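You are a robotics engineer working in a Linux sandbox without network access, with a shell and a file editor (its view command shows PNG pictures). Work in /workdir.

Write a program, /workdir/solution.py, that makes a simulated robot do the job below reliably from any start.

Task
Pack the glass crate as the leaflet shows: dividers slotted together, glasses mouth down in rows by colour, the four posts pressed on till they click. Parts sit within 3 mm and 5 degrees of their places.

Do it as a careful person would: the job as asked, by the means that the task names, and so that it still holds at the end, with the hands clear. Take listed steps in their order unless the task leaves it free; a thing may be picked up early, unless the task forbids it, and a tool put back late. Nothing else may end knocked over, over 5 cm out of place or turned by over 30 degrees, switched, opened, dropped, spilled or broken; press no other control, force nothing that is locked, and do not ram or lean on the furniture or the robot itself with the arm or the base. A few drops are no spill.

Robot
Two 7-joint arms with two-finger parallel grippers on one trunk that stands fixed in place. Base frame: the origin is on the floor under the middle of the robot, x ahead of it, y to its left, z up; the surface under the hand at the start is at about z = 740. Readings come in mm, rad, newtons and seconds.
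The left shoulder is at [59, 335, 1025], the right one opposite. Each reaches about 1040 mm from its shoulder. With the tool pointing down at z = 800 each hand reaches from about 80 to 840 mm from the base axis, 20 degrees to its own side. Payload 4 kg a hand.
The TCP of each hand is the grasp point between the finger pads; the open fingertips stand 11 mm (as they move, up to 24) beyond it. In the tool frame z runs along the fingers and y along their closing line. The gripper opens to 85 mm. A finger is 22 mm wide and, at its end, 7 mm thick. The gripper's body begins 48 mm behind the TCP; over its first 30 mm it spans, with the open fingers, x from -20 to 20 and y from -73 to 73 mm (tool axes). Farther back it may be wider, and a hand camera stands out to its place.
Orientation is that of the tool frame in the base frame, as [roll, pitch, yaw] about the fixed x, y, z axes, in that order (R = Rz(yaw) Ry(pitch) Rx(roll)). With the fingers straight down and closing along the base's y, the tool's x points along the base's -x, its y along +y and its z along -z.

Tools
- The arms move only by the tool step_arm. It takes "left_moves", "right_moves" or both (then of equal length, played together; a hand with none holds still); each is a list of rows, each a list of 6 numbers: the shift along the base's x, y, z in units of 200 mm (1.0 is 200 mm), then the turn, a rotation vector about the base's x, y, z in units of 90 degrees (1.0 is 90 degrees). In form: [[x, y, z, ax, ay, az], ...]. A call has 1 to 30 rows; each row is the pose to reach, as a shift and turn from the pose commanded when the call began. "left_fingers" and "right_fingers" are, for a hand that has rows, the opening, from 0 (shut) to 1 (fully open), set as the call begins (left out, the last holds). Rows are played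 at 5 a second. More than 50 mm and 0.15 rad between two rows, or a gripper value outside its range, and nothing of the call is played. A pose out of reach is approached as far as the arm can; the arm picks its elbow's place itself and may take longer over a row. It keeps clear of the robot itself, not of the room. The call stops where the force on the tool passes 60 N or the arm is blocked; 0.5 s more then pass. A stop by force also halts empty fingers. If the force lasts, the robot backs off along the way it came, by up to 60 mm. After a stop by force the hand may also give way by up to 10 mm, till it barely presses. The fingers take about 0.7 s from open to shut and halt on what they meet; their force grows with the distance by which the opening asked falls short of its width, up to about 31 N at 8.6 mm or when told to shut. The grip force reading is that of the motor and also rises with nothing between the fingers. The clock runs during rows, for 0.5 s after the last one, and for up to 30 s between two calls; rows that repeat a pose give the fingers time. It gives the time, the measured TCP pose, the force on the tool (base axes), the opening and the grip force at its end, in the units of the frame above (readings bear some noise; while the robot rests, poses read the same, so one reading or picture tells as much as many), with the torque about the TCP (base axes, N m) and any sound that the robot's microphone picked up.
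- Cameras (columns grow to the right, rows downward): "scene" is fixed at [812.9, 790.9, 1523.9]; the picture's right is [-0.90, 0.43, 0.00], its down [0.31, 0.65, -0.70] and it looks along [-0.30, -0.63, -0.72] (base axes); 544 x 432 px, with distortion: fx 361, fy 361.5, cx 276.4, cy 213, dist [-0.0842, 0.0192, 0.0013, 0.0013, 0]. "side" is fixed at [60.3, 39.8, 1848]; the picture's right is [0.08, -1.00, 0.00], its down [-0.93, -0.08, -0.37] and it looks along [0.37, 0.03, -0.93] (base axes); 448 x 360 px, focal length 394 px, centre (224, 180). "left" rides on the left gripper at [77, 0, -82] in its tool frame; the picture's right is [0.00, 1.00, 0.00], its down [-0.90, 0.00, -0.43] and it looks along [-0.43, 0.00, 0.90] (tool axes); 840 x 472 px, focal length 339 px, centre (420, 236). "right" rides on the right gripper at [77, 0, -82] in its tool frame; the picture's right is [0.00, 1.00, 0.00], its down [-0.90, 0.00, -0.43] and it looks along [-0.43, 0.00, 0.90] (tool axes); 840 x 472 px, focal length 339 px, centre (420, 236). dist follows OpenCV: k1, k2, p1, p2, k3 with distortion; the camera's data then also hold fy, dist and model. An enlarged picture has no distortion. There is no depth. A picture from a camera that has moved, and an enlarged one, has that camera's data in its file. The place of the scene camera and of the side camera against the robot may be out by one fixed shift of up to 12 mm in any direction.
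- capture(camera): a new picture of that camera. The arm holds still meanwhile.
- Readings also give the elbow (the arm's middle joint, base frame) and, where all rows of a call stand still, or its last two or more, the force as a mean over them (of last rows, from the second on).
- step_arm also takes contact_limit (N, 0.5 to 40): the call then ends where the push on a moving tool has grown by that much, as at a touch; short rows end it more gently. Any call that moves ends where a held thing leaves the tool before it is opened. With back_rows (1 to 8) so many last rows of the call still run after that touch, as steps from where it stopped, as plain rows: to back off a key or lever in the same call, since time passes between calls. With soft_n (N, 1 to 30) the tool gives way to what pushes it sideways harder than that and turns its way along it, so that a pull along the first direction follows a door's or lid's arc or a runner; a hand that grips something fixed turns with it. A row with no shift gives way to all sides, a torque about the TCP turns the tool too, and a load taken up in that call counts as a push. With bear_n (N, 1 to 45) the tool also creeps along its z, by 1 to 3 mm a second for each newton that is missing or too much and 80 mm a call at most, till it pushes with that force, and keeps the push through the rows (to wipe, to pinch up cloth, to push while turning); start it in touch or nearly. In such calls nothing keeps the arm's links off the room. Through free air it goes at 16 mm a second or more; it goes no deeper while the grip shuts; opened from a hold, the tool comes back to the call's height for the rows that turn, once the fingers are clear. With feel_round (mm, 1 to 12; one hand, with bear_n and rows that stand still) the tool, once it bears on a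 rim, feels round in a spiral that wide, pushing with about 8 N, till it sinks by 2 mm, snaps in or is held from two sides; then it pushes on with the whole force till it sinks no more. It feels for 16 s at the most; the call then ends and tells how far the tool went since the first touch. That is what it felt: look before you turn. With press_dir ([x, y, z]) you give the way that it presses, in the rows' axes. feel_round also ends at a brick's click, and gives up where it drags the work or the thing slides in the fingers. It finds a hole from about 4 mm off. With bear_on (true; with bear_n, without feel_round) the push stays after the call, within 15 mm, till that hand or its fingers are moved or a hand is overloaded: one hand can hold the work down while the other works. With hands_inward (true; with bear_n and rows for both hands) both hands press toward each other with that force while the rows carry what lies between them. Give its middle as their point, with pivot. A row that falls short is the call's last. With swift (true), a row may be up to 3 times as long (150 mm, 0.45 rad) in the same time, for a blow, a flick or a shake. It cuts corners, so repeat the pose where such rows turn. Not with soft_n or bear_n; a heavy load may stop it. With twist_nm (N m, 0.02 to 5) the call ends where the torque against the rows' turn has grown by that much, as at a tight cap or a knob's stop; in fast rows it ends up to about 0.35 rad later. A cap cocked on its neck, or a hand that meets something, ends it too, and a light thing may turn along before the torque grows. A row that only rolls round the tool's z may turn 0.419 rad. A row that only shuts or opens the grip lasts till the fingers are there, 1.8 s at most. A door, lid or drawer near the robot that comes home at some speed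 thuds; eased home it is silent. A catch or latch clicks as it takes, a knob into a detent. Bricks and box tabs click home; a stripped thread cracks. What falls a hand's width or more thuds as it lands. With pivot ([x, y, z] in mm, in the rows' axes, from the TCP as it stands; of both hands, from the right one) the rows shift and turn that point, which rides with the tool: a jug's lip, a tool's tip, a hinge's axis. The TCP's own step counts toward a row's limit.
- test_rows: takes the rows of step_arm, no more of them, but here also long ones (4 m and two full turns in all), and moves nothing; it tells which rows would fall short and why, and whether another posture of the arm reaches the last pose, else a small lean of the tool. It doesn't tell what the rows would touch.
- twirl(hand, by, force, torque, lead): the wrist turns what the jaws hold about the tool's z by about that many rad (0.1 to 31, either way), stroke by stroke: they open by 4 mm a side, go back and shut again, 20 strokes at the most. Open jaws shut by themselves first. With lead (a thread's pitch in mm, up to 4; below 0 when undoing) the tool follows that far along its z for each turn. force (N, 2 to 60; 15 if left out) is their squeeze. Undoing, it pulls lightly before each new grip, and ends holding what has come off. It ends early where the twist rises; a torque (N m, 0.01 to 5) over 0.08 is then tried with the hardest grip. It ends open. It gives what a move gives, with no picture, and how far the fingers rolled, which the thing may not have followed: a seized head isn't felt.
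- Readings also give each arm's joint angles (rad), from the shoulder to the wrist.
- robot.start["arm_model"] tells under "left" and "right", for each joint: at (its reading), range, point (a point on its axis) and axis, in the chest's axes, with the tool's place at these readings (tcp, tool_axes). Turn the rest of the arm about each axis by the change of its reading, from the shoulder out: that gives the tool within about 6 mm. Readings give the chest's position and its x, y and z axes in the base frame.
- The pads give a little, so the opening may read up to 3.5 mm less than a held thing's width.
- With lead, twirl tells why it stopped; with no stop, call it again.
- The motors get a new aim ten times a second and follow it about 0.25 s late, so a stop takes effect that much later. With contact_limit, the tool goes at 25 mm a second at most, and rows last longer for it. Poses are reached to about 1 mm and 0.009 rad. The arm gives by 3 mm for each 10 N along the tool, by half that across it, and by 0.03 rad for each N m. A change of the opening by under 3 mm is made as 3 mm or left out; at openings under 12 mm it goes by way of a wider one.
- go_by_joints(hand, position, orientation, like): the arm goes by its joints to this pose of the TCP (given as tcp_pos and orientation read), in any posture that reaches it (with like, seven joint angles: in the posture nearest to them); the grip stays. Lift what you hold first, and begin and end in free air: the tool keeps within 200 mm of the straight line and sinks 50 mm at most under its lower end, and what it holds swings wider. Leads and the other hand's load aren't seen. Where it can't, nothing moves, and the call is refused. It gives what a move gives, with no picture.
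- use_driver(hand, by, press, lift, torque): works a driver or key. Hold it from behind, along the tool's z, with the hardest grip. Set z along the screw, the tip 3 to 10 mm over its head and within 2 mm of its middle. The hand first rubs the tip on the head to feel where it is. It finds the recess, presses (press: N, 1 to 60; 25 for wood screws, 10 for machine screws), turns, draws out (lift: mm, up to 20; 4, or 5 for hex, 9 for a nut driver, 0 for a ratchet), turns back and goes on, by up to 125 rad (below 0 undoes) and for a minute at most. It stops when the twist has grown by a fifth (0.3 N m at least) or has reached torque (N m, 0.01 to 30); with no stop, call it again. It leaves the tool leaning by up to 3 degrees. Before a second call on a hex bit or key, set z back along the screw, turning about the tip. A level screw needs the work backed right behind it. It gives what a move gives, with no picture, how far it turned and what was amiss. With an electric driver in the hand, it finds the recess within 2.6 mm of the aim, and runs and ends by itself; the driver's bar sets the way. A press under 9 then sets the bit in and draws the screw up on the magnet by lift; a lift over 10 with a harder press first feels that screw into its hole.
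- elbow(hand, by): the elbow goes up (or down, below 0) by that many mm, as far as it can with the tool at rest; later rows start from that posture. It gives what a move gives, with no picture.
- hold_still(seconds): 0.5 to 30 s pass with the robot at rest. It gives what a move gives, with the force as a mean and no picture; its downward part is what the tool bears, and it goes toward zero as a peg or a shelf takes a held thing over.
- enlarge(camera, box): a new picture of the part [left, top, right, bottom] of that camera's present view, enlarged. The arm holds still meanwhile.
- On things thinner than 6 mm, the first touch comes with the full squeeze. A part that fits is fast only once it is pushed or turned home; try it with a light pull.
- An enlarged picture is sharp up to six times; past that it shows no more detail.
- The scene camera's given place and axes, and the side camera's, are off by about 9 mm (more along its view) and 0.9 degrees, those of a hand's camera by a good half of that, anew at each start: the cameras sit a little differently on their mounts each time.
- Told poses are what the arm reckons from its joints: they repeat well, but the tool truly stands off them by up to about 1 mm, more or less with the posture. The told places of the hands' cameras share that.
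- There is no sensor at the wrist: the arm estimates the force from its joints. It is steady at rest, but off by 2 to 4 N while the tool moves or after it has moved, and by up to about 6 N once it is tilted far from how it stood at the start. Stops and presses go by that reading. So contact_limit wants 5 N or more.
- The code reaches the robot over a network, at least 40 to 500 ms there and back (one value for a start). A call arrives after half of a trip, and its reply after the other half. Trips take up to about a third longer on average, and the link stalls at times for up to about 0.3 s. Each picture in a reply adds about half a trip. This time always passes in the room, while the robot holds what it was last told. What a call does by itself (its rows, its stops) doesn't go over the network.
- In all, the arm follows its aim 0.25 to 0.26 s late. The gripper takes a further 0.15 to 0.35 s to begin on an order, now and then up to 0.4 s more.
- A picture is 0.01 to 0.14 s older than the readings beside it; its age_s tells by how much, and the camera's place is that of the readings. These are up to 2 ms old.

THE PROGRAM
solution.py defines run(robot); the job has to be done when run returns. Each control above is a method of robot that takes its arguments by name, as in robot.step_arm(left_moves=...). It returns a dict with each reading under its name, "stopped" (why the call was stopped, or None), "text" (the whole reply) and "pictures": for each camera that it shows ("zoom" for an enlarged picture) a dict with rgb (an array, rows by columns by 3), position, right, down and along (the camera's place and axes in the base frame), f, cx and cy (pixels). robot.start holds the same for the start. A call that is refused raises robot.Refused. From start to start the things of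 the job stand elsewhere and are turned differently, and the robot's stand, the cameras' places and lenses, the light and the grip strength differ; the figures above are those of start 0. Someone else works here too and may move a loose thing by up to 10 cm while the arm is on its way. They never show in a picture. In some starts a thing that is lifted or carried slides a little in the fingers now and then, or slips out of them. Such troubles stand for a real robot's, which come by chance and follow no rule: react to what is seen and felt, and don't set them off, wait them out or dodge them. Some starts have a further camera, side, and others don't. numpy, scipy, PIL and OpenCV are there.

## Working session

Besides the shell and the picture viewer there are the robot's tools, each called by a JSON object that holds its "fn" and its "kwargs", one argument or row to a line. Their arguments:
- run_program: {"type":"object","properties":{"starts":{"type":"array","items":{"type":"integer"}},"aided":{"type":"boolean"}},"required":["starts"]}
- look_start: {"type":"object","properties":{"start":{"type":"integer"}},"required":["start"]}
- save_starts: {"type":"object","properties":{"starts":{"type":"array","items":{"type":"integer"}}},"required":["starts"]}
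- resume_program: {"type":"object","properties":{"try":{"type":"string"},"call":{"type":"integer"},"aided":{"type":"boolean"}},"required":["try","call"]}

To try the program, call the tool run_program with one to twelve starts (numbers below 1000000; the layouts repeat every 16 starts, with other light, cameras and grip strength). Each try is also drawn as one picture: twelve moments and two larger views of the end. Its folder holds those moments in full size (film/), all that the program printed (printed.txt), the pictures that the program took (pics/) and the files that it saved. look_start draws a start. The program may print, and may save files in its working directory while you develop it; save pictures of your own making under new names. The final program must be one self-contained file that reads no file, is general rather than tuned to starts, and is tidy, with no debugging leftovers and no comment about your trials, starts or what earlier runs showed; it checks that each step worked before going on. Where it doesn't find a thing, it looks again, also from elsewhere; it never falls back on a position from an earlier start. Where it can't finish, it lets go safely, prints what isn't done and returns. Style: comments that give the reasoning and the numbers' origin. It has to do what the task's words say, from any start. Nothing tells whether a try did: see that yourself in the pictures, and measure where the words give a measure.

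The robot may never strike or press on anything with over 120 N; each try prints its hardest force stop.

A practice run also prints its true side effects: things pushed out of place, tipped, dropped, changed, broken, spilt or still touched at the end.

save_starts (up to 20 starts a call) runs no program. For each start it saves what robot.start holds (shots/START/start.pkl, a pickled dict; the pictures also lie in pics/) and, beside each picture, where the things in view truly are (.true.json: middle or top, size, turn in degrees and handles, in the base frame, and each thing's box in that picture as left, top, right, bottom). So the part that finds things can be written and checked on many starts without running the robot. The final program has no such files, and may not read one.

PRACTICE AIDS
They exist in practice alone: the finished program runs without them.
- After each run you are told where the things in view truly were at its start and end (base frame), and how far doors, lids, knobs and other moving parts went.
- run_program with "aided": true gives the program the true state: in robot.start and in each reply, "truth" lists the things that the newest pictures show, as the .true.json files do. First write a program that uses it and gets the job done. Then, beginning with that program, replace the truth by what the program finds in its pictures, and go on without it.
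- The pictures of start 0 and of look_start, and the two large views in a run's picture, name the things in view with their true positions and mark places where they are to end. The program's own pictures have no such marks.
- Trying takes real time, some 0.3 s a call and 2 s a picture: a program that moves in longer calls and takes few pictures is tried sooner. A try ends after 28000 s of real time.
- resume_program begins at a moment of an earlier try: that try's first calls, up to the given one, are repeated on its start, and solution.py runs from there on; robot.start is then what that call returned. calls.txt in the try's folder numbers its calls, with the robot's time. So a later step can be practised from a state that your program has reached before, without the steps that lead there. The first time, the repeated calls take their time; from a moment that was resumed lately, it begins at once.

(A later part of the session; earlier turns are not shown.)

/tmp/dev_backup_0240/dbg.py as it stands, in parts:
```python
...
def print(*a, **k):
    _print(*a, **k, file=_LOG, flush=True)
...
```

{"fn": "run_program", "kwargs": {
  "starts": [54,55,56,57,58,59,60,61,62,63],
  "aided": true
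}}

```text
start 54: the program ran to its end; ended at 864 s after 483 calls; force stops 0; side effects: none; picture: runs/021_start54/film.png
truly, at the start (base frame, mm): glass crate middle [435.0, -60.0, 768.0], turned -93.0 degrees; white divider middle [451.0, 294.0, 766.0], turned -90.0 degrees; black divider middle [561.0, 294.0, 766.0], turned -90.0 degrees; white divider middle [396.0, 295.0, 766.0], turned -90.0 degrees; black divider middle [506.0, 294.0, 766.0], turned -90.0 degrees; green glass middle [323.0, -246.0, 781.0], turned 69.0 degrees; green glass middle [435.0, -438.0, 781.0], turned -96.0 degrees; green glass middle [567.0, -355.0, 781.0], turned -167.0 degrees; orange glass middle [357.0, -432.0, 781.0], turned 160.0 degrees; orange glass middle [455.0, -277.0, 781.0], turned 179.0 degrees; orange glass middle [552.0, -273.0, 781.0], turned -96.0 degrees; blue glass middle [344.0, -341.0, 781.0], turned -96.0 degrees; blue glass middle [467.0, -360.0, 781.0], turned -97.0 degrees; blue glass middle [549.0, -438.0, 781.0], turned -86.0 degrees; stacking post middle [347.0, 410.0, 759.0], turned -99.0 degrees; stacking post middle [327.0, 325.0, 768.0], turned -90.0 degrees
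truly, at the end (base frame, mm): glass crate middle [435.0, -60.0, 768.0], turned -93.0 degrees; white divider middle [437.0, -28.0, 765.0], turned -3.0 degrees; black divider middle [467.0, -62.0, 765.0], turned -93.0 degrees; white divider middle [434.0, -93.0, 765.0], turned -3.0 degrees; black divider middle [403.0, -59.0, 765.0], turned -93.0 degrees; green glass middle [496.0, -128.0, 780.0], turned -115.0 degrees; green glass middle [500.0, -64.0, 780.0], turned -53.0 degrees; green glass middle [503.0, -1.0, 780.0], turned -95.0 degrees; orange glass middle [431.0, -125.0, 780.0], turned 7.0 degrees; orange glass middle [439.0, 4.0, 780.0], turned -139.0 degrees; orange glass middle [435.0, -60.0, 780.0], turned -71.0 degrees; blue glass middle [367.0, -121.0, 780.0], turned 140.0 degrees; blue glass middle [372.0, -58.0, 780.0], turned -71.0 degrees; blue glass middle [375.0, 8.0, 780.0], turned -30.0 degrees; stacking post middle [535.0, -172.0, 808.0], turned -117.0 degrees; stacking post middle [335.0, 51.0, 808.0], turned 176.0 degrees

start 55: the program ran to its end; ended at 1065 s after 496 calls; force stops 0; side effects: none; picture: runs/021_start55/film.png
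truly, at the start (base frame, mm): glass crate middle [613.0, 84.0, 768.0], turned 175.0 degrees; white divider middle [605.0, 375.0, 766.0], turned -90.0 degrees; black divider middle [715.0, 375.0, 766.0], turned -90.0 degrees; white divider middle [550.0, 375.0, 766.0], turned -90.0 degrees; black divider middle [660.0, 375.0, 766.0], turned -90.0 degrees; green glass middle [477.0, -165.0, 781.0], turned -84.0 degrees; green glass middle [596.0, -329.0, 781.0], turned -84.0 degrees; green glass middle [663.0, -228.0, 781.0], turned -135.0 degrees; orange glass middle [512.0, -325.0, 781.0], turned 170.0 degrees; orange glass middle [576.0, -154.0, 781.0], turned -84.0 degrees; orange glass middle [676.0, -143.0, 781.0], turned -84.0 degrees; blue glass middle [487.0, -252.0, 781.0], turned -84.0 degrees; blue glass middle [586.0, -241.0, 781.0], turned -84.0 degrees; blue glass middle [850.0, -238.0, 773.0], turned -19.0 degrees; stacking post middle [474.0, 443.0, 759.0], turned 134.0 degrees; stacking post middle [452.0, 406.0, 759.0], turned 25.0 degrees
truly, at the end (base frame, mm): glass crate middle [613.0, 84.0, 768.0], turned 175.0 degrees; white divider middle [581.0, 87.0, 765.0], turned 85.0 degrees; black divider middle [611.0, 52.0, 765.0], turned -5.0 degrees; white divider middle [645.0, 81.0, 765.0], turned 85.0 degrees; black divider middle [616.0, 116.0, 765.0], turned 175.0 degrees; green glass middle [543.0, 26.0, 780.0], turned -59.0 degrees; green glass middle [607.0, 20.0, 780.0], turned -28.0 degrees; green glass middle [671.0, 14.0, 780.0], turned -95.0 degrees; orange glass middle [550.0, 90.0, 780.0], turned -45.0 degrees; orange glass middle [613.0, 84.0, 780.0], turned -59.0 degrees; orange glass middle [676.0, 78.0, 780.0], turned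 -43.0 degrees; blue glass middle [553.0, 154.0, 780.0], turned -119.0 degrees; blue glass middle [618.0, 148.0, 780.0], turned -13.0 degrees; blue glass middle [683.0, 143.0, 780.0], turned 51.0 degrees; stacking post middle [710.0, -30.0, 809.0], turned 6.0 degrees; stacking post middle [452.0, 406.0, 759.0], turned 25.0 degrees

start 56: the program ran to its end; ended at 1001 s after 491 calls; force stops 0; side effects: none; picture: runs/021_start56/film.png
truly, at the start (base frame, mm): glass crate middle [596.0, -23.0, 768.0], turned -89.0 degrees; white divider middle [605.0, 281.0, 766.0], turned -81.0 degrees; black divider middle [714.0, 299.0, 766.0], turned -81.0 degrees; white divider middle [551.0, 272.0, 766.0], turned -81.0 degrees; black divider middle [660.0, 290.0, 766.0], turned -81.0 degrees; green glass middle [464.0, -242.0, 781.0], turned -85.0 degrees; green glass middle [552.0, -426.0, 781.0], turned -87.0 degrees; green glass middle [843.0, -374.0, 773.0], turned 155.0 degrees; orange glass middle [479.0, -418.0, 781.0], turned -85.0 degrees; orange glass middle [574.0, -225.0, 781.0], turned -31.0 degrees; orange glass middle [678.0, -256.0, 781.0], turned -136.0 degrees; blue glass middle [500.0, -329.0, 781.0], turned 13.0 degrees; blue glass middle [571.0, -321.0, 781.0], turned -85.0 degrees; blue glass middle [679.0, -400.0, 781.0], turned -85.0 degrees; stacking post middle [484.0, 361.0, 759.0], turned -110.0 degrees; stacking post middle [493.0, 320.0, 759.0], turned 158.0 degrees
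truly, at the end (base frame, mm): glass crate middle [595.0, -23.0, 768.0], turned -90.0 degrees; white divider middle [595.0, 10.0, 765.0], turned 0.0 degrees; black divider middle [627.0, -22.0, 765.0], turned -90.0 degrees; white divider middle [595.0, -54.0, 765.0], turned 0.0 degrees; black divider middle [563.0, -22.0, 765.0], turned -90.0 degrees; green glass middle [660.0, -22.0, 780.0], turned -10.0 degrees; green glass middle [659.0, 41.0, 780.0], turned -58.0 degrees; green glass middle [660.0, -87.0, 780.0], turned 122.0 degrees; orange glass middle [596.0, -87.0, 780.0], turned -10.0 degrees; orange glass middle [596.0, -23.0, 780.0], turned -1.0 degrees; orange glass middle [594.0, 42.0, 780.0], turned -91.0 degrees; blue glass middle [530.0, 41.0, 780.0], turned 58.0 degrees; blue glass middle [531.0, -23.0, 780.0], turned -55.0 degrees; blue glass middle [531.0, -87.0, 780.0], turned -40.0 degrees; stacking post middle [702.0, -128.0, 808.0], turned -44.0 degrees; stacking post middle [700.0, 84.0, 808.0], turned 130.0 degrees

start 57: the program ran to its end; ended at 1022 s after 463 calls; force stops 0; side effects: none; picture: runs/021_start57/film.png
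truly, at the start (base frame, mm): glass crate middle [522.0, 25.0, 768.0], turned -92.0 degrees; white divider middle [516.0, 305.0, 766.0], turned -93.0 degrees; black divider middle [626.0, 298.0, 766.0], turned -93.0 degrees; white divider middle [461.0, 308.0, 766.0], turned -93.0 degrees; black divider middle [571.0, 302.0, 766.0], turned -93.0 degrees; green glass middle [403.0, -173.0, 781.0], turned -34.0 degrees; green glass middle [490.0, -363.0, 781.0], turned -90.0 degrees; green glass middle [569.0, -268.0, 781.0], turned 89.0 degrees; orange glass middle [365.0, -360.0, 781.0], turned 91.0 degrees; orange glass middle [490.0, -187.0, 781.0], turned -90.0 degrees; orange glass middle [721.0, -176.0, 773.0], turned -70.0 degrees; blue glass middle [390.0, -275.0, 781.0], turned -90.0 degrees; blue glass middle [490.0, -275.0, 781.0], turned -90.0 degrees; blue glass middle [717.0, -268.0, 773.0], turned 111.0 degrees; stacking post middle [399.0, 533.0, 751.0], turned 114.0 degrees; stacking post middle [396.0, 322.0, 759.0], turned -14.0 degrees
truly, at the end (base frame, mm): glass crate middle [522.0, 25.0, 768.0], turned -92.0 degrees; white divider middle [521.0, -7.0, 765.0], turned -2.0 degrees; black divider middle [554.0, 23.0, 765.0], turned -92.0 degrees; white divider middle [523.0, 57.0, 765.0], turned -2.0 degrees; black divider middle [490.0, 26.0, 765.0], turned -92.0 degrees; green glass middle [583.0, -42.0, 780.0], turned -20.0 degrees; green glass middle [585.0, 23.0, 780.0], turned -62.0 degrees; green glass middle [587.0, 87.0, 780.0], turned 147.0 degrees; orange glass middle [520.0, -39.0, 780.0], turned -16.0 degrees; orange glass middle [524.0, 88.0, 780.0], turned -47.0 degrees; orange glass middle [522.0, 25.0, 780.0], turned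 -57.0 degrees; blue glass middle [457.0, 27.0, 780.0], turned -2.0 degrees; blue glass middle [459.0, 90.0, 780.0], turned -62.0 degrees; blue glass middle [456.0, -38.0, 780.0], turned -131.0 degrees; stacking post middle [413.0, -78.0, 808.0], turned -35.0 degrees; stacking post middle [630.0, 128.0, 808.0], turned -147.0 degrees

start 58: the program ran to its end; ended at 1013 s after 570 calls; force stops 0; side effects: none; picture: runs/021_start58/film.png
truly, at the start (base frame, mm): glass crate middle [419.0, 110.0, 768.0], turned -84.0 degrees; white divider middle [475.0, 473.0, 766.0], turned -92.0 degrees; black divider middle [585.0, 468.0, 766.0], turned -92.0 degrees; white divider middle [420.0, 475.0, 766.0], turned -92.0 degrees; black divider middle [530.0, 471.0, 766.0], turned -92.0 degrees; green glass middle [328.0, -123.0, 781.0], turned -91.0 degrees; green glass middle [453.0, -291.0, 781.0], turned -31.0 degrees; green glass middle [669.0, -210.0, 773.0], turned 171.0 degrees; orange glass middle [351.0, -293.0, 781.0], turned 171.0 degrees; orange glass middle [413.0, -133.0, 781.0], turned -44.0 degrees; orange glass middle [625.0, -120.0, 773.0], turned -96.0 degrees; blue glass middle [327.0, -211.0, 781.0], turned -91.0 degrees; blue glass middle [427.0, -212.0, 781.0], turned -91.0 degrees; blue glass middle [533.0, -262.0, 781.0], turned -92.0 degrees; stacking post middle [319.0, 558.0, 759.0], turned -93.0 degrees; stacking post middle [272.0, 509.0, 751.0], turned 175.0 degrees
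truly, at the end (base frame, mm): glass crate middle [419.0, 110.0, 768.0], turned -84.0 degrees; white divider middle [422.0, 78.0, 765.0], turned -174.0 degrees; black divider middle [387.0, 106.0, 765.0], turned 95.0 degrees; white divider middle [416.0, 142.0, 765.0], turned -174.0 degrees; black divider middle [451.0, 113.0, 765.0], turned 96.0 degrees; green glass middle [489.0, 53.0, 780.0], turned -10.0 degrees; green glass middle [484.0, 116.0, 780.0], turned 1.0 degrees; green glass middle [477.0, 180.0, 780.0], turned -152.0 degrees; orange glass middle [425.0, 45.0, 780.0], turned 117.0 degrees; orange glass middle [413.0, 174.0, 780.0], turned -10.0 degrees; orange glass middle [419.0, 110.0, 780.0], turned -61.0 degrees; blue glass middle [362.0, 39.0, 780.0], turned 111.0 degrees; blue glass middle [355.0, 104.0, 780.0], turned -69.0 degrees; blue glass middle [348.0, 167.0, 780.0], turned -41.0 degrees; stacking post middle [535.0, 15.0, 808.0], turned -144.0 degrees; stacking post middle [324.0, -6.0, 808.0], turned -66.0 degrees

start 59: the program ran to its end; ended at 1050 s after 513 calls; force stops 0; side effects: none; picture: runs/021_start59/film.png
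truly, at the start (base frame, mm): glass crate middle [495.0, 113.0, 768.0], turned -94.0 degrees; white divider middle [506.0, 422.0, 766.0], turned -91.0 degrees; black divider middle [616.0, 420.0, 766.0], turned -91.0 degrees; white divider middle [451.0, 423.0, 766.0], turned -91.0 degrees; black divider middle [561.0, 421.0, 766.0], turned -91.0 degrees; green glass middle [381.0, -116.0, 781.0], turned -95.0 degrees; green glass middle [475.0, -312.0, 781.0], turned 170.0 degrees; green glass middle [580.0, -160.0, 781.0], turned -4.0 degrees; orange glass middle [348.0, -272.0, 781.0], turned -13.0 degrees; orange glass middle [470.0, -115.0, 781.0], turned 133.0 degrees; orange glass middle [712.0, -115.0, 773.0], turned 122.0 degrees; blue glass middle [373.0, -204.0, 781.0], turned -95.0 degrees; blue glass middle [483.0, -205.0, 781.0], turned -62.0 degrees; blue glass middle [587.0, -272.0, 781.0], turned 52.0 degrees; stacking post middle [349.0, 535.0, 759.0], turned -101.0 degrees; stacking post middle [389.0, 431.0, 759.0], turned -69.0 degrees
truly, at the end (base frame, mm): glass crate middle [494.0, 114.0, 768.0], turned -94.0 degrees; white divider middle [492.0, 81.0, 765.0], turned 176.0 degrees; black divider middle [527.0, 111.0, 765.0], turned 86.0 degrees; white divider middle [497.0, 145.0, 765.0], turned 176.0 degrees; black divider middle [463.0, 115.0, 765.0], turned 86.0 degrees; green glass middle [554.0, 45.0, 780.0], turned -84.0 degrees; green glass middle [558.0, 109.0, 780.0], turned 146.0 degrees; green glass middle [564.0, 173.0, 780.0], turned -23.0 degrees; orange glass middle [489.0, 49.0, 780.0], turned 131.0 degrees; orange glass middle [494.0, 113.0, 780.0], turned 144.0 degrees; orange glass middle [499.0, 177.0, 780.0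], turned 163.0 degrees; blue glass middle [426.0, 54.0, 780.0], turned -9.0 degrees; blue glass middle [435.0, 182.0, 780.0], turned -36.0 degrees; blue glass middle [430.0, 118.0, 780.0], turned 78.0 degrees; stacking post middle [593.0, 0.0, 808.0], turned 112.0 degrees; stacking post middle [607.0, 212.0, 808.0], turned 90.0 degrees

start 60: the program ran to its end; ended at 1091 s after 516 calls; force stops 0; side effects: none; picture: runs/021_start60/film.png
truly, at the start (base frame, mm): glass crate middle [388.0, -5.0, 768.0], turned -87.0 degrees; white divider middle [414.0, 293.0, 766.0], turned -93.0 degrees; black divider middle [524.0, 287.0, 766.0], turned -93.0 degrees; white divider middle [359.0, 297.0, 766.0], turned -93.0 degrees; black divider middle [469.0, 290.0, 766.0], turned -93.0 degrees; green glass middle [264.0, -233.0, 781.0], turned -86.0 degrees; green glass middle [377.0, -401.0, 781.0], turned -86.0 degrees; green glass middle [455.0, -279.0, 781.0], turned 152.0 degrees; orange glass middle [258.0, -407.0, 781.0], turned 15.0 degrees; orange glass middle [364.0, -226.0, 781.0], turned -86.0 degrees; orange glass middle [643.0, -220.0, 773.0], turned 69.0 degrees; blue glass middle [271.0, -321.0, 781.0], turned -86.0 degrees; blue glass middle [371.0, -313.0, 781.0], turned -86.0 degrees; blue glass middle [459.0, -401.0, 781.0], turned 39.0 degrees; stacking post middle [223.0, 368.0, 751.0], turned 165.0 degrees; stacking post middle [291.0, 331.0, 768.0], turned -93.0 degrees
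truly, at the end (base frame, mm): glass crate middle [389.0, -5.0, 768.0], turned -87.0 degrees; white divider middle [387.0, 27.0, 765.0], turned 3.0 degrees; black divider middle [421.0, -4.0, 765.0], turned -87.0 degrees; white divider middle [390.0, -37.0, 765.0], turned 3.0 degrees; black divider middle [356.0, -7.0, 765.0], turned -87.0 degrees; green glass middle [456.0, -66.0, 780.0], turned -38.0 degrees; green glass middle [452.0, -2.0, 780.0], turned 52.0 degrees; green glass middle [449.0, 61.0, 780.0], turned -176.0 degrees; orange glass middle [392.0, -69.0, 780.0], turned 107.0 degrees; orange glass middle [388.0, -6.0, 780.0], turned 52.0 degrees; orange glass middle [385.0, 59.0, 780.0], turned 117.0 degrees; blue glass middle [327.0, -72.0, 780.0], turned 127.0 degrees; blue glass middle [323.0, -9.0, 780.0], turned 81.0 degrees; blue glass middle [321.0, 56.0, 780.0], turned 101.0 degrees; stacking post middle [500.0, -106.0, 808.0], turned -158.0 degrees; stacking post middle [278.0, 96.0, 808.0], turned 179.0 degrees

start 61: the program ran to its end; ended at 954 s after 533 calls; force stops 0; side effects: none; picture: runs/021_start61/film.png
truly, at the start (base frame, mm): glass crate middle [534.0, 73.0, 768.0], turned -15.0 degrees; white divider middle [552.0, 413.0, 766.0], turned -96.0 degrees; black divider middle [661.0, 401.0, 766.0], turned -96.0 degrees; white divider middle [497.0, 419.0, 766.0], turned -96.0 degrees; black divider middle [606.0, 407.0, 766.0], turned -96.0 degrees; green glass middle [432.0, -157.0, 781.0], turned -94.0 degrees; green glass middle [521.0, -339.0, 781.0], turned -94.0 degrees; green glass middle [613.0, -246.0, 781.0], turned 172.0 degrees; orange glass middle [450.0, -334.0, 781.0],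 turned 89.0 degrees; orange glass middle [532.0, -164.0, 781.0], turned -94.0 degrees; orange glass middle [632.0, -170.0, 781.0], turned -94.0 degrees; blue glass middle [427.0, -245.0, 781.0], turned -94.0 degrees; blue glass middle [526.0, -251.0, 781.0], turned -94.0 degrees; blue glass middle [790.0, -193.0, 773.0], turned 48.0 degrees; stacking post middle [370.0, 524.0, 751.0], turned 168.0 degrees; stacking post middle [458.0, 456.0, 759.0], turned 12.0 degrees
truly, at the end (base frame, mm): glass crate middle [534.0, 73.0, 768.0], turned -15.0 degrees; white divider middle [565.0, 65.0, 765.0], turned 75.0 degrees; black divider middle [543.0, 105.0, 765.0], turned 165.0 degrees; white divider middle [503.0, 82.0, 765.0], turned 75.0 degrees; black divider middle [525.0, 43.0, 765.0], turned 165.0 degrees; green glass middle [613.0, 119.0, 780.0], turned -34.0 degrees; green glass middle [551.0, 135.0, 780.0], turned -16.0 degrees; green glass middle [489.0, 152.0, 780.0], turned -79.0 degrees; orange glass middle [596.0, 56.0, 780.0], turned 179.0 degrees; orange glass middle [534.0, 73.0, 780.0], turned -78.0 degrees; orange glass middle [472.0, 90.0, 780.0], turned -94.0 degrees; blue glass middle [518.0, 12.0, 780.0], turned -52.0 degrees; blue glass middle [455.0, 29.0, 780.0], turned -78.0 degrees; blue glass middle [580.0, -5.0, 780.0], turned -27.0 degrees; stacking post middle [664.0, 148.0, 808.0], turned -160.0 degrees; stacking post middle [460.0, 203.0, 808.0], turned 51.0 degrees

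start 62: the program ran to its end; ended at 857 s after 454 calls; force stops 0; side effects: none; picture: runs/021_start62/film.png
truly, at the start (base frame, mm): glass crate middle [489.0, -27.0, 768.0], turned -87.0 degrees; white divider middle [469.0, 277.0, 766.0], turned -83.0 degrees; black divider middle [578.0, 290.0, 766.0], turned -83.0 degrees; white divider middle [414.0, 271.0, 766.0], turned -83.0 degrees; black divider middle [524.0, 283.0, 766.0], turned -83.0 degrees; green glass middle [340.0, -260.0, 781.0], turned -90.0 degrees; green glass middle [491.0, -451.0, 781.0], turned -63.0 degrees; green glass middle [559.0, -340.0, 781.0], turned -90.0 degrees; orange glass middle [340.0, -436.0, 781.0], turned -90.0 degrees; orange glass middle [440.0, -260.0, 781.0], turned -90.0 degrees; orange glass middle [680.0, -188.0, 773.0], turned -125.0 degrees; blue glass middle [362.0, -347.0, 781.0], turned 103.0 degrees; blue glass middle [440.0, -348.0, 781.0], turned -90.0 degrees; blue glass middle [688.0, -316.0, 773.0], turned -97.0 degrees; stacking post middle [316.0, 376.0, 759.0], turned 47.0 degrees; stacking post middle [358.0, 271.0, 759.0], turned 176.0 degrees
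truly, at the end (base frame, mm): glass crate middle [489.0, -27.0, 768.0], turned -87.0 degrees; white divider middle [487.0, 5.0, 765.0], turned 3.0 degrees; black divider middle [521.0, -26.0, 765.0], turned -87.0 degrees; white divider middle [490.0, -60.0, 765.0], turned 3.0 degrees; black divider middle [457.0, -29.0, 765.0], turned -86.0 degrees; green glass middle [556.0, -88.0, 780.0], turned 108.0 degrees; green glass middle [552.0, -24.0, 780.0], turned -14.0 degrees; green glass middle [549.0, 41.0, 780.0], turned -12.0 degrees; orange glass middle [492.0, -91.0, 780.0], turned 94.0 degrees; orange glass middle [485.0, 37.0, 780.0], turned -42.0 degrees; orange glass middle [488.0, -27.0, 780.0], turned -92.0 degrees; blue glass middle [429.0, -95.0, 780.0], turned -104.0 degrees; blue glass middle [425.0, -31.0, 780.0], turned -57.0 degrees; blue glass middle [421.0, 33.0, 780.0], turned -49.0 degrees; stacking post middle [389.0, -139.0, 808.0], turned -133.0 degrees; stacking post middle [377.0, 72.0, 808.0], turned 64.0 degrees

start 63: the program ran to its end; ended at 1081 s after 558 calls; force stops 0; side effects: none; picture: runs/021_start63/film.png
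truly, at the start (base frame, mm): glass crate middle [468.0, 22.0, 768.0], turned -88.0 degrees; white divider middle [473.0, 327.0, 766.0], turned -89.0 degrees; black divider middle [583.0, 328.0, 766.0], turned -89.0 degrees; white divider middle [418.0, 327.0, 766.0], turned -89.0 degrees; black divider middle [528.0, 328.0, 766.0], turned -89.0 degrees; green glass middle [322.0, -190.0, 781.0], turned -93.0 degrees; green glass middle [411.0, -371.0, 781.0], turned -93.0 degrees; green glass middle [512.0, -307.0, 781.0], turned -178.0 degrees; orange glass middle [311.0, -365.0, 781.0], turned -93.0 degrees; orange glass middle [422.0, -196.0, 781.0], turned -93.0 degrees; orange glass middle [669.0, -215.0, 773.0], turned 135.0 degrees; blue glass middle [363.0, -266.0, 781.0], turned 159.0 degrees; blue glass middle [438.0, -270.0, 781.0], turned -178.0 degrees; blue glass middle [524.0, -385.0, 781.0], turned -92.0 degrees; stacking post middle [290.0, 472.0, 751.0], turned -164.0 degrees; stacking post middle [335.0, 334.0, 759.0], turned 112.0 degrees
truly, at the end (base frame, mm): glass crate middle [468.0, 22.0, 768.0], turned -88.0 degrees; white divider middle [467.0, 54.0, 765.0], turned 2.0 degrees; black divider middle [500.0, 23.0, 765.0], turned -88.0 degrees; white divider middle [469.0, -10.0, 765.0], turned -178.0 degrees; black divider middle [436.0, 21.0, 765.0], turned -88.0 degrees; green glass middle [535.0, -39.0, 780.0], turned -62.0 degrees; green glass middle [531.0, 25.0, 780.0], turned -17.0 degrees; green glass middle [530.0, 89.0, 780.0], turned -176.0 degrees; orange glass middle [470.0, -42.0, 780.0], turned 31.0 degrees; orange glass middle [469.0, 22.0, 780.0], turned -77.0 degrees; orange glass middle [466.0, 86.0, 780.0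], turned -178.0 degrees; blue glass middle [406.0, -44.0, 780.0], turned -31.0 degrees; blue glass middle [404.0, 20.0, 780.0], turned -161.0 degrees; blue glass middle [402.0, 84.0, 780.0], turned -46.0 degrees; stacking post middle [578.0, -80.0, 808.0], turned -104.0 degrees; stacking post middle [570.0, 132.0, 808.0], turned 103.0 degrees
```

```bash
cd /workdir; for r in runs/021_*; do echo "== $r"; sed -n '/outlook post/,$p' $r/log.txt | python3 -c "
import sys,re
line=''
for l in sys.stdin:
    l=l.strip()
    if l.startswith('EXP error'): print(line); line='  e'+l.split()[3]
    elif l.startswith(('touched','pressed top')): line+=' | '+(l[:1]+' %.1f'%float(l.split()[1]) if l[0]=='t' else 'TOPDONE')
    elif l.startswith('pressed'): line+=' p %.1f'%float(l.split()[1])+l[l.index('['):].replace(' ','')[:0]
    elif l.startswith('felt'): line+=' f %.1f'%float(l.split()[2])
    elif 'heard: snap' in l: line+=' SNAP'
    elif l.startswith('EXP first'): line+=' first %.1f'%float(l.split()[-1])
    elif l.startswith('EXP let'): line+=' letgo %.1f'%float(l.split()[-1])
    elif l.startswith('EXP left'): line+=' '+l[l.rfind('(['):]
    elif l.startswith(('Setback','Giving','Not done','The ','check','wrist')): line+=' <'+l[:70]+'>'
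print(line)
"; done
```

```text
== runs/021_start54

  e119 first 7.2 letgo 7.2 ([335.0, 51.0, 809.0], 0)] | t 1.7 SNAP p 0.7 | TOPDONE
  e-26 | t 7.8 SNAP f -0.0 <Setback: the left arm didn't get there (out of reach).>
  e-178 | t 7.0 SNAP f -0.6
  e-13 first 6.9 letgo 6.9 ([535.0, -172.0, 809.0], 0)] | t 1.6 SNAP p 0.4 | TOPDONE <The crate is packed.>
== runs/021_start55

  e-37 first 7.2 letgo 7.4 ([613.0, 84.0, 768.0], 0)] | t 2.1 SNAP p 0.7 | TOPDONE <Setback: the left arm didn't get there (out of reach).> <wrist turned over [0.665, 0.25, 0.367, 1.51, -1.48, 0.501, 0.007]>
  e117 first 1.4 letgo 1.4 ([710.0, -30.0, 809.0], 0)] <Setback: the left arm didn't get there (out of reach).> <Setback: the left arm didn't get there (out of reach).> <Setback: the left arm didn't get there (out of reach).> <Setback: the left arm didn't get there (out of reach).> <Setback: the left arm didn't get there (out of reach).> <Setback: the left arm didn't get there (out of reach).> <Giving up: a step failed 6 times over.> <Not done: red post not packed, red post not packed, red post not packe>
== runs/021_start56

  e-175 | t 0.8 SNAP p -0.5
  e45 first 7.4 letgo 7.5 ([700.0, 84.0, 809.0], 0)] | t 2.1 SNAP p 0.7 | TOPDONE
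  e55 | t 7.4 SNAP f -0.2
  e105 | t 0.5 p -0.1 SNAP p -1.2 <check [0.44 0.46 0.58] 0.2 deg 0.71> <The crate is packed.>
== runs/021_start57

  e-68 | t 7.8 SNAP f -1.2
  e-9 | t 0.5 SNAP p -1.0
  e71 | t 6.4 SNAP f -0.7
  e-39 | t 5.8 SNAP f -2.7 <The crate is packed.>
== runs/021_start58

  e71 first 5.8 letgo 0.2 ([419.0, 110.0, 768.0], 0)] | t 1.9 SNAP p 0.7 | TOPDONE
  e-71 | t 7.9 SNAP f -1.1
  e113 | t 1.8 SNAP p 0.5
  e154 | t 1.1 SNAP p -0.5 <The crate is packed.>
== runs/021_start59

  e18 | t 7.6 SNAP f -0.4
  e176 | t 2.9 f 2.6 SNAP p 1.4
  e-10 first 1.0 letgo 1.0 ([494.0, 114.0, 768.0], 0)] | t 1.7 SNAP p 0.5 | TOPDONE <Setback: the left arm didn't get there (out of reach).> <wrist turned over [0.853, 0.187, 0.578, 1.581, -1.449, 0.499, -0.014]>
  e-33 | t 6.9 SNAP f -0.9 <The crate is packed.>
== runs/021_start60

  e171 first 6.9 letgo 1.2 ([277.0, 95.0, 809.0], 0)] | t 1.8 SNAP p 0.6 | TOPDONE
  e-90 first 5.6 letgo 0.3 ([389.0, -5.0, 768.0], 0)] | t 2.0 SNAP p 0.4 | TOPDONE <Setback: the left arm didn't get there (out of reach).>
  e84 | t 6.2 SNAP f -1.2
  e-136 | t 4.8 SNAP f -3.7 <The crate is packed.>
== runs/021_start61
 <Setback: the red post isn't where it was.>
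  e-155 | t 1.4 SNAP p 0.2
  e-164 first 1.2 letgo 1.2 ([459.0, 204.0, 809.0], 0)] | t 1.8 SNAP p 0.6 | TOPDONE <Setback: the left arm didn't get there (out of reach).> <wrist turned over [0.902, 0.188, 0.602, 1.595, -1.454, 0.525, -0.026]>
  e5 | t 4.2 SNAP f -3.7
  e1 first 6.2 letgo 6.7 ([664.0, 148.0, 809.0], 0)] | t 1.5 SNAP p 0.2 | TOPDONE <The crate is packed.>
== runs/021_start62

  e104 | t 1.0 SNAP p -0.0
  e-46 | t -3.5 SNAP p -5.1
  e49 | t 5.1 SNAP f -3.7 <Setback: the left arm didn't get there (out of reach).> <Setback: the left arm didn't get there (out of reach).> <Setback: the left arm didn't get there (out of reach).> <Setback: the left arm didn't get there (out of reach).> <Setback: the left arm didn't get there (out of reach).> <Setback: the left arm didn't get there (out of reach).> <Setback: the left arm didn't get there (out of reach).> <Giving up: a step failed 6 times over.> <Not done: red post not packed, red post not packed.>
== runs/021_start63

  e155 | t -1.7 SNAP p -2.9
  e116 first 1.3 letgo 1.3 ([570.0, 132.0, 809.0], 0)] | t 1.6 SNAP p 0.4 | TOPDONE
  e-90 first 4.2 letgo 3.7 ([468.0, 22.0, 768.0], 0)] | t 1.7 SNAP p 0.3 | TOPDONE
  e22 first 6.2 letgo 6.3 ([578.0, -80.0, 809.0], 0)] | t 1.8 SNAP p 0.3 | TOPDONE <The crate is packed.>
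```

```bash
cd /workdir; sed -n '/outlook post/,$p' runs/021_start55/log.txt | cut -c1-210 | sed -n '14,48p'; echo; sed -n '/outlook post/,$p' runs/021_start62/log.txt | cut -c1-210 | tail -32 | head -22
```

```text
      [left 753] heard: snap
   pressed 0.7279370656350466 [-0.2  1.6 16.6]
   EXP after [([613.0, 84.0, 768.0], 0)]
   pressed top [  0.04   0.06 -19.27] [-0.2  1.6 16.6]
chose red post [477. 446. 758.] left lay it elsewhere yaw -136 lean 0 w 22+10 cost 3.48 [2. 0. 8.] t 755.0
   refind [-0.15  0.12 -0.01] 1.0
   gripped 22.0 [ 0.07  0.28 -0.27] [-3.3  2.8 -0.9]
   laid [530.   375.   759.03] [-0.02 -0.07 -1.09] [-3.2 -1.2  2.5]
   refind [ 1.99 -0.91 -0.2 ] 1.0
   gripped 22.0 [ 0.1  -0.04 -0.03] [-3.2  0.5 -0.7]
   place yaw 205 cost 0.76
      [left 820] left hand out of reach, approached as far as the arm can: row 1 (row 1: joint 5, 7 at its end (1 is at the shoulder); short by 10.0 mm and 0.087 rad)
Setback: the left arm didn't get there (out of reach).
unwinding left [1.162, 0.726, 0.853, 1.705, -3.049, -0.335, -3.012]
      [left 828] left hand out of reach, approached as far as the arm can: row 7 (row 7: joint 5, 7 at its end (1 is at the shoulder); short by 26.0 mm and 0.122 rad)
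   wrist turned over [0.665, 0.25, 0.367, 1.51, -1.48, 0.501, 0.007]
   place yaw 205 cost 3.76
   held [ 0.08 -0.05 -0.56] tilt 0.3 0.8 w 22.0
   peg [-0.22  0.57  0.  ] 0.92
   EXP error toward 117 from outward
   aimed [ 0.16 -0.32 16.83]
   EXP first touch 1.4302389052106719
   EXP let go at 1.4302389052106719
   EXP left [([613.0, 84.0, 768.0], 0), ([710.0, -30.0, 809.0], 0)]
      [left 874] left hand out of reach, approached as far as the arm can: row 11 (row 11: joint 4 at its end (1 is at the shoulder); short by 2.0 mm and 0.105 rad)
Setback: the left arm didn't get there (out of reach).
   found red post [710. -32. 805.] lean 0 z [0. 0. 1.] 0.98
   found red post [454. 402. 759.] lean 90 z [-0.43  0.9  -0.  ] 0.98
   found red post [450. 332. 759.] lean 90 z [ 0.64 -0.77  0.  ] 0.96
outlook post [450. 350.] 2 missing []
      [left 916] left hand out of reach, approached as far as the arm can: row 15 (row 15: joint 4 at its end (1 is at the shoulder); short by 29.0 mm and 0.087 rad)
Setback: the left arm didn't get there (out of reach).
   found red post [450. 333. 759.] lean 90 z [ 0.64 -0.77  0.  ] 0.97
   found red post [454. 403. 759.] lean 90 z [-0.43  0.9  -0.  ] 0.95
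outlook post [450. 350.] 2 missing ['red']

   refind [-0.58 -0.48 -0.36] 1.0
   gripped 21.7 [ 0.3  -0.93  0.15] [2.3 0.4 0.9]
   laid [394.33 268.66 759.04] [ 0.47  0.13 -1.78] [ 2.9 -0.6  0.6]
   refind [3.06 1.69 0.1 ] 0.98
   gripped 21.7 [-0.86 -0.01 -0.25] [1.5 1.7 1.3]
   place yaw 214 cost 0.45
   held [-1.5  -0.12  0.89] tilt -2.3 0.91 w 21.7
   peg [0.56 0.15 0.  ] 0.87
   EXP error toward 49 from outward
   aimed [-0.34 -0.33 15.34]
   touched 5.141546520981478 [2.4 2.1 2.1]
      [left 848] left hand out of reach, approached as far as the arm can: row 2 (row 2: the arm would meet the robot's body; short by 0.0 mm and 0.0 rad) / the left tool went since the first touch: [-0.1, 1.5,
   felt round -3.65845347901859 [4.3 1.8 3.3]
   EXP after [([489.0, -27.0, 768.0], 0), ([389.0, -140.0, 808.0], 2)]
   lowered [-0.14  0.57 -3.66] [4.3 1.8 3.3]
      [left 851] left hand out of reach, approached as far as the arm can: row 2 (row 2: the arm would meet the other arm; short by 11.0 mm and 0.0 rad)
Setback: the left arm didn't get there (out of reach).
Setback: the left arm didn't get there (out of reach).
      [left 852] left hand out of reach, approached as far as the arm can: row 1 (row 1: the arm would meet the other arm; short by 3.0 mm and 0.0 rad)
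Setback: the left arm didn't get there (out of reach).
      [left 853] left hand out of reach, approached as far as the arm can: row 1 (row 1: the arm would meet the other arm; short by 3.0 mm and 0.0 rad)
Setback: the left arm didn't get there (out of reach).
```

```bash
cd /workdir; tail -42 runs/021_start62/joints.txt | head -24 | cut -c1-125; grep -c . runs/021_start62/calls.txt;  tail -42 runs/021_start62/calls.txt | grep -n go_by
```

```text
776.1 left [330.6 362.8 828.9] yaw 137 [ 0.02  0.5  -0.11  2.15  0.35  0.82  0.34] [ 260.   331.1 1395. ] [ 1.8 -1.1 -0.1] 30
777.3 left [330.1 362.3 828.9] yaw 137 [ 0.03  0.5  -0.11  2.15  0.35  0.82  0.34] [ 259.2  330.  1394.8] [1.6 0.  0.2] 30.8
780.0 left [330.5 361.3 779. ] yaw 137 [ 0.06  0.62 -0.07  2.18  0.4   0.66  0.27] [ 305.9  321.  1365.8] [2.2 0.5 0.8] 30.8
781.7 left [330.5 361.3 779.1] yaw 137 [ 0.06  0.62 -0.07  2.18  0.4   0.66  0.27] [ 305.9  321.  1365.8] [2.3 0.4 0.9] 21.7
783.1 left [330.2 361.3 798.5] yaw 137 [ 0.04  0.57 -0.09  2.17  0.38  0.72  0.3 ] [ 287.9  325.2 1379. ] [ 1.5  0.1 -0.3] 21
785.0 left [330.  361.1 901. ] yaw 137 [-0.    0.33 -0.15  2.06  0.28  1.05  0.43] [ 197.  336. 1423.] [ 1.7  0.3 -0.5] 21.7
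789.9 left [403.4 283.7 899.5] yaw -120 [-0.03  0.42  0.12  1.92 -0.37  1.06 -0.68] [ 232.   341.  1408.9] [ 1.9 -0.8  1.1] 2
791.9 left [402.  282.6 829.4] yaw -120 [-0.05  0.56  0.09  2.   -0.43  0.86 -0.59] [ 283.   346.1 1382.1] [ 1.8  0.2 -0.5] 2
793.4 left [402.7 283.3 829.8] yaw -120 [-0.06  0.56  0.09  2.   -0.44  0.85 -0.58] [ 281.9  348.9 1381.8] [ 1.5  0.1 -0.4] 2
795.7 left [403.  283.  791.8] yaw -120 [-0.08  0.64  0.06  2.02 -0.47  0.75 -0.53] [ 310.8  355.  1362. ] [ 2.   0.1 -0.1] 2
798.3 left [403.1 283.2 777.8] yaw -120 [-0.08  0.68  0.05  2.03 -0.49  0.72 -0.51] [ 322.   358.  1352.9] [ 2.9 -0.6  0.6] 2
800.0 left [403.  283.1 777.8] yaw -120 [-0.08  0.68  0.05  2.03 -0.49  0.71 -0.51] [ 322.   358.  1352.9] [ 2.9 -0.7 -0.2] 3
801.8 left [402.7 283.5 822.7] yaw -120 [-0.06  0.57  0.08  2.   -0.45  0.83 -0.57] [ 286.9  349.  1378. ] [2.7 0.3 0.2] 31.5
803.3 left [402.9 283.  899.9] yaw -120 [-0.03  0.42  0.12  1.92 -0.37  1.05 -0.68] [ 231.1  340.  1409.1] [ 1.9 -0.6 -0.7] 3
808.5 left [389.1 259.1 899.9] yaw 94 [ 0.41  0.31 -0.24  2.16  0.68  0.85  0.36] [ 180.1  283.9 1425.9] [-0.2  0.8  1.8] 31.
810.4 left [385.2 253.6 900.4] yaw 60 [ 0.52  0.41 -0.31  2.17  0.87  1.01  0.63] [ 205.1  253.  1412. ] [2.1 0.7 1.7] 31.5
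812.2 left [384.9 252.9 825.7] yaw 60 [ 0.59  0.6  -0.24  2.23  1.05  0.86  0.36] [ 259.1  204.1 1373. ] [2.5 0.6 1.4] 31.5
814.2 left [388.6 255.1 825.7] yaw 59 [ 0.58  0.59 -0.24  2.24  1.07  0.85  0.36] [ 259.   205.9 1373.9] [1.3 0.9 2.1] 31.5
815.5 left [388.6 255.2 825.8] yaw 59 [ 0.57  0.59 -0.24  2.24  1.07  0.84  0.38] [ 258.   209.1 1375.1] [2.1 0.9 1.2] 31.5
818.2 left [387.5 255.  775.7] yaw 59 [ 0.62  0.73 -0.18  2.26  1.23  0.76  0.18] [ 291.2  171.  1338.2] [1.2 0.5 0.7] 31.5
819.7 left [387.5 255.  775.7] yaw 59 [ 0.62  0.73 -0.18  2.27  1.24  0.76  0.16] [ 290.   171.  1338.9] [1.5 1.7 1.3] 21.7
821.3 left [387.8 255.1 795.9] yaw 59 [ 0.6   0.67 -0.2   2.27  1.18  0.79  0.24] [ 278.1  186.9 1354.9] [ 1.3  0.9 -0.1] 21.
823.2 left [387.5 255.4 900.2] yaw 59 [ 0.51  0.39 -0.32  2.18  0.88  0.98  0.64] [ 199.9  258.  1414.9] [1.9 0.1 0.7] 21.7
828.3 left [ 392.3 -119.7  899.6] yaw -154 [ 1.46  0.97  0.21  1.23  0.72  1.4  -2.07] [ 102.9  -15.9 1261. ] [2.4 0.7 2.4] 2
454
```

```bash
cd /workdir; tail -19 runs/021_start62/joints.txt | cut -c1-125; grep " right " runs/021_start62/joints.txt | tail -3 | cut -c1-130; sed -n '/outlook post/,$p' runs/021_start55/log.txt | cut -c1-210 | sed -n '49,80p' | grep -v found; awk '$1>860 && $1<880' runs/021_start55/joints.txt | cut -c1-130;  cat runs/01[2-7]*/log.txt runs/021*/log.txt | grep -o "\[\(left\|right\) [0-9]*\] .*out of reach.*" | sed 's/.*(row [0-9]*: //; s/(1 is.*//; s/; short.*//' | sort | uniq -c
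```

```text
828.3 left [ 392.3 -119.7  899.6] yaw -154 [ 1.46  0.97  0.21  1.23  0.72  1.4  -2.07] [ 102.9  -15.9 1261. ] [2.4 0.7 2.4] 2
829.3 left [ 391.9 -138.2  899.9] yaw -146 [ 1.48  1.02  0.24  1.14  0.7   1.44 -2.16] [  97.1  -27.1 1244. ] [3.2 2.6 2.2] 2
831.2 left [ 392.  -137.6  852.4] yaw -147 [ 1.49  1.09  0.24  1.15  0.69  1.38 -2.22] [  97.   -41.9 1217.9] [2.1 0.9 2.5] 2
833.3 left [ 375.5 -149.   853.9] yaw -146 [ 1.52  1.13  0.25  1.1   0.69  1.44 -2.23] [  83.1  -50.  1203.8] [2.8 1.3 2.1] 2
834.6 left [ 375.5 -148.9  853.8] yaw -146 [ 1.52  1.13  0.25  1.1   0.69  1.44 -2.23] [  83.1  -50.  1203.8] [2.6 1.4 2. ] 2
836.1 left [ 375.8 -148.8  837.2] yaw -146 [ 1.52  1.16  0.25  1.1   0.69  1.42 -2.25] [  82.9  -54.8 1192.9] [2.4 1.1 2.1] 2
838.9 left [ 374.7 -149.9  838.2] yaw -146 [ 1.26  1.19 -0.37  1.07  1.15  1.69 -2.44] [ 184.9  -38.9 1184. ] [2.2 1.4 1.3] 2
840.8 left [ 374.3 -150.5  836.8] yaw -146 [ 1.16  1.25 -0.63  1.06  1.35  1.83 -2.49] [ 224.9  -33.  1160. ] [3.7 0.8 0.5] 2
843.8 left [ 374.8 -151.   826.6] yaw -146 [ 1.19  1.25 -0.56  1.06  1.3   1.78 -2.49] [ 215.   -37.2 1160.1] [2.4 2.1 2.1] 2
848.4 left [ 374.5 -149.6  817.8] yaw -145 [ 1.14  1.32 -0.71  1.04  1.44  1.88 -2.53] [ 234.9  -37.1 1132.7] [4.3 1.8 3.3] 2
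850.2 left [ 374.5 -149.6  817.7] yaw -146 [ 1.15  1.33 -0.7   1.03  1.44  1.89 -2.53] [ 233.1  -38.7 1130.8] [3.1 1.4 2.2] 3
851.2 left [ 374.  -150.   825.7] yaw -145 [ 1.16  1.3  -0.68  1.03  1.41  1.88 -2.52] [ 229.   -38.2 1139.1] [1.9 1.5 1.9] 3
852.1 left [ 374.1 -149.9  825.3] yaw -146 [ 1.16  1.31 -0.68  1.03  1.41  1.88 -2.52] [ 229.   -38.2 1139.1] [2.  1.5 2.1] 3
853.0 left [ 374.1 -149.9  825.4] yaw -146 [ 1.16  1.31 -0.68  1.03  1.41  1.88 -2.52] [ 229.   -38.2 1139.1] [2.  1.5 2. ] 3
853.9 left [ 374.1 -149.9  825.4] yaw -145 [ 1.16  1.31 -0.68  1.03  1.41  1.88 -2.52] [ 229.   -38.2 1139.1] [1.9 1.4 2.1] 3
854.7 left [ 374.1 -149.9  825.4] yaw -146 [ 1.16  1.31 -0.68  1.03  1.41  1.88 -2.52] [ 229.   -38.2 1139.1] [2.  1.4 2.1] 3
855.6 left [ 374.1 -149.9  825.4] yaw -145 [ 1.16  1.31 -0.68  1.03  1.41  1.88 -2.52] [ 229.   -38.2 1139.1] [1.9 1.3 2. ] 3
856.5 left [ 374.1 -149.9  825.4] yaw -146 [ 1.16  1.31 -0.68  1.03  1.41  1.88 -2.52] [ 229.   -38.2 1139.1] [1.9 1.4 1.9] 3
857.3 left [ 374.1 -149.9  825.4] yaw -146 [ 1.16  1.31 -0.68  1.03  1.41  1.88 -2.52] [ 229.   -38.2 1139.1] [2.  1.4 2. ] 3
644.7 right [481.4 -24.2 908.6] yaw 156 [ 0.76  0.62  0.22  1.45 -0.14  1.09 -0.94] [ 244.  -164.1 1365. ] [-0.7  1.9  1.8] 85.0
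650.2 right [488.5 -34.3 909. ] yaw -85 [ 0.41  0.65 -0.33  1.44  0.22  1.1   0.89] [ 294.  -234.1 1361.2] [0.1 1.8 1.3] 85.0
654.8 right [ 480.  -350.8  950. ] yaw -180 [ 0.05  0.36  0.14  1.75 -0.06  1.03  0.12] [ 207.8 -327.1 1419. ] [-0.3  0.6  0.1] 85
outlook post [614.  83.] 0 missing ['red']
      [left 952] left hand out of reach, approached as far as the arm can: row 9 (row 9: joint 4 at its end (1 is at the shoulder); short by 9.0 mm and 0.07 rad)
Setback: the left arm didn't get there (out of reach).
outlook post [450. 350.] 2 missing ['red']
outlook post [614.  83.] 0 missing ['red']
      [left 989] left hand out of reach, approached as far as the arm can: row 10 (row 10: joint 4 at its end (1 is at the shoulder); short by 12.0 mm and 0.087 rad)
Setback: the left arm didn't get there (out of reach).
outlook post [450. 350.] 2 missing ['red']
outlook post [614.  83.] 0 missing ['red']
      [left 1025] left hand out of reach, approached as far as the arm can: row 9 (row 9: joint 4 at its end (1 is at the shoulder); short by 9.0 mm and 0.07 rad)
Setback: the left arm didn't get there (out of reach).
outlook post [450. 350.] 2 missing ['red']
outlook post [614.  83.] 0 missing ['red']
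      [left 1061] left hand out of reach, approached as far as the arm can: row 9 (row 9: joint 4 at its end (1 is at the shoulder); short by 9.0 mm and 0.07 rad)
Setback: the left arm didn't get there (out of reach).
Giving up: a step failed 6 times over.
Not done: red post not packed, red post not packed, red post not packed.
861.0 left [694.1 -37.5 836.6] yaw -154 [ 1.02  1.13  0.36  1.13  0.84  0.85 -1.91] [ 264.1    7.  1201.9] [-3.7  0.4 -0.4] 22.0
865.1 left [693.9 -37.6 821.2] yaw -155 [ 1.02  1.16  0.34  1.12  0.87  0.85 -1.93] [ 268.     5.  1191.1] [-2.5  0.6  1.1] 22.0
866.7 left [693.7 -37.4 820.8] yaw -155 [ 1.02  1.16  0.34  1.12  0.87  0.85 -1.93] [ 268.     5.  1191.1] [-2.4  0.8 -0.3] 30.4
868.6 left [693.4 -38.  865.9] yaw -155 [ 1.01  1.08  0.33  1.12  0.85  0.9  -1.86] [ 262.9   17.1 1219.9] [-3.3  0.1 -1.7] 30.4
870.3 left [693.9 -36.7 899.9] yaw -155 [ 1.    1.03  0.32  1.11  0.84  0.93 -1.8 ] [ 258.9   26.9 1238.9] [-3.9 -0.1 -1.4] 30.4
873.7 left [706.5 -31.9 899.8] yaw 160 [ 0.56  1.31 -0.24  0.04  0.37  1.7  -0.19] [ 407.9  120.1 1135. ] [-3.   0.5 -1. ] 0.0
877.7 left [460.1 420.2 950.1] yaw 180 [-0.29  0.34 -0.08  1.77  0.03  1.03  0.2 ] [ 194.   375.1 1421.1] [-1.2  0.2 -0.3] 0.0
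      1 [right 1150] right hand out of reach, approached as far as the arm can: row 1
      1 [right 1152] right hand out of reach, approached as far as the arm can: row 1
      1 [right 1155] right hand out of reach, approached as far as the arm can: row 1
      1 [right 1157] right hand out of reach, approached as far as the arm can: row 1
      1 [right 1169] right hand out of reach, approached as far as the arm can: row 1
      1 [right 1243] right hand out of reach, approached as far as the arm can: row 1
      1 [right 1250] right hand out of reach, approached as far as the arm can: row 1
      1 [right 192] right hand out of reach, approached as far as the arm can: row 1
      1 [right 196] right hand out of reach, approached as far as the arm can: row 1
      1 [right 203] right hand out of reach, approached as far as the arm can: row 1
      1 [right 340] right hand out of reach, approached as far as the arm can: row 1
      1 [right 343] right hand out of reach, approached as far as the arm can: row 1
      1 [right 354] right hand out of reach, approached as far as the arm can: row 1
      1 [right 412] right hand out of reach, approached as far as the arm can: row 1
      1 [right 426] right hand out of reach, approached as far as the arm can: row 1
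      1 [right 542] right hand out of reach, approached as far as the arm can: row 1
      1 [right 558] right hand out of reach, approached as far as the arm can: row 1
      1 [right 560] right hand out of reach, approached as far as the arm can: row 1
      1 [right 562] right hand out of reach, approached as far as the arm can: row 1
      1 [right 572] right hand out of reach, approached as far as the arm can: row 1
      2 [right 591] right hand out of reach, approached as far as the arm can: row 1
      1 [right 594] right hand out of reach, approached as far as the arm can: row 1
      1 [right 601] right hand out of reach, approached as far as the arm can: row 1
      1 [right 612] right hand out of reach, approached as far as the arm can: row 1
      1 [right 696] right hand out of reach, approached as far as the arm can: row 1
      1 [right 814] right hand out of reach, approached as far as the arm can: row 1
      1 [right 817] right hand out of reach, approached as far as the arm can: row 1
      1 [right 934] right hand out of reach, approached as far as the arm can: row 1
     16 joint 4 at its end 
     15 joint 5, 7 at its end 
     15 joint 6 at its end 
      6 joint 6, 7 at its end 
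      4 joint 7 at its end 
     14 the arm would meet the other arm
      5 the arm would meet the robot's body
```

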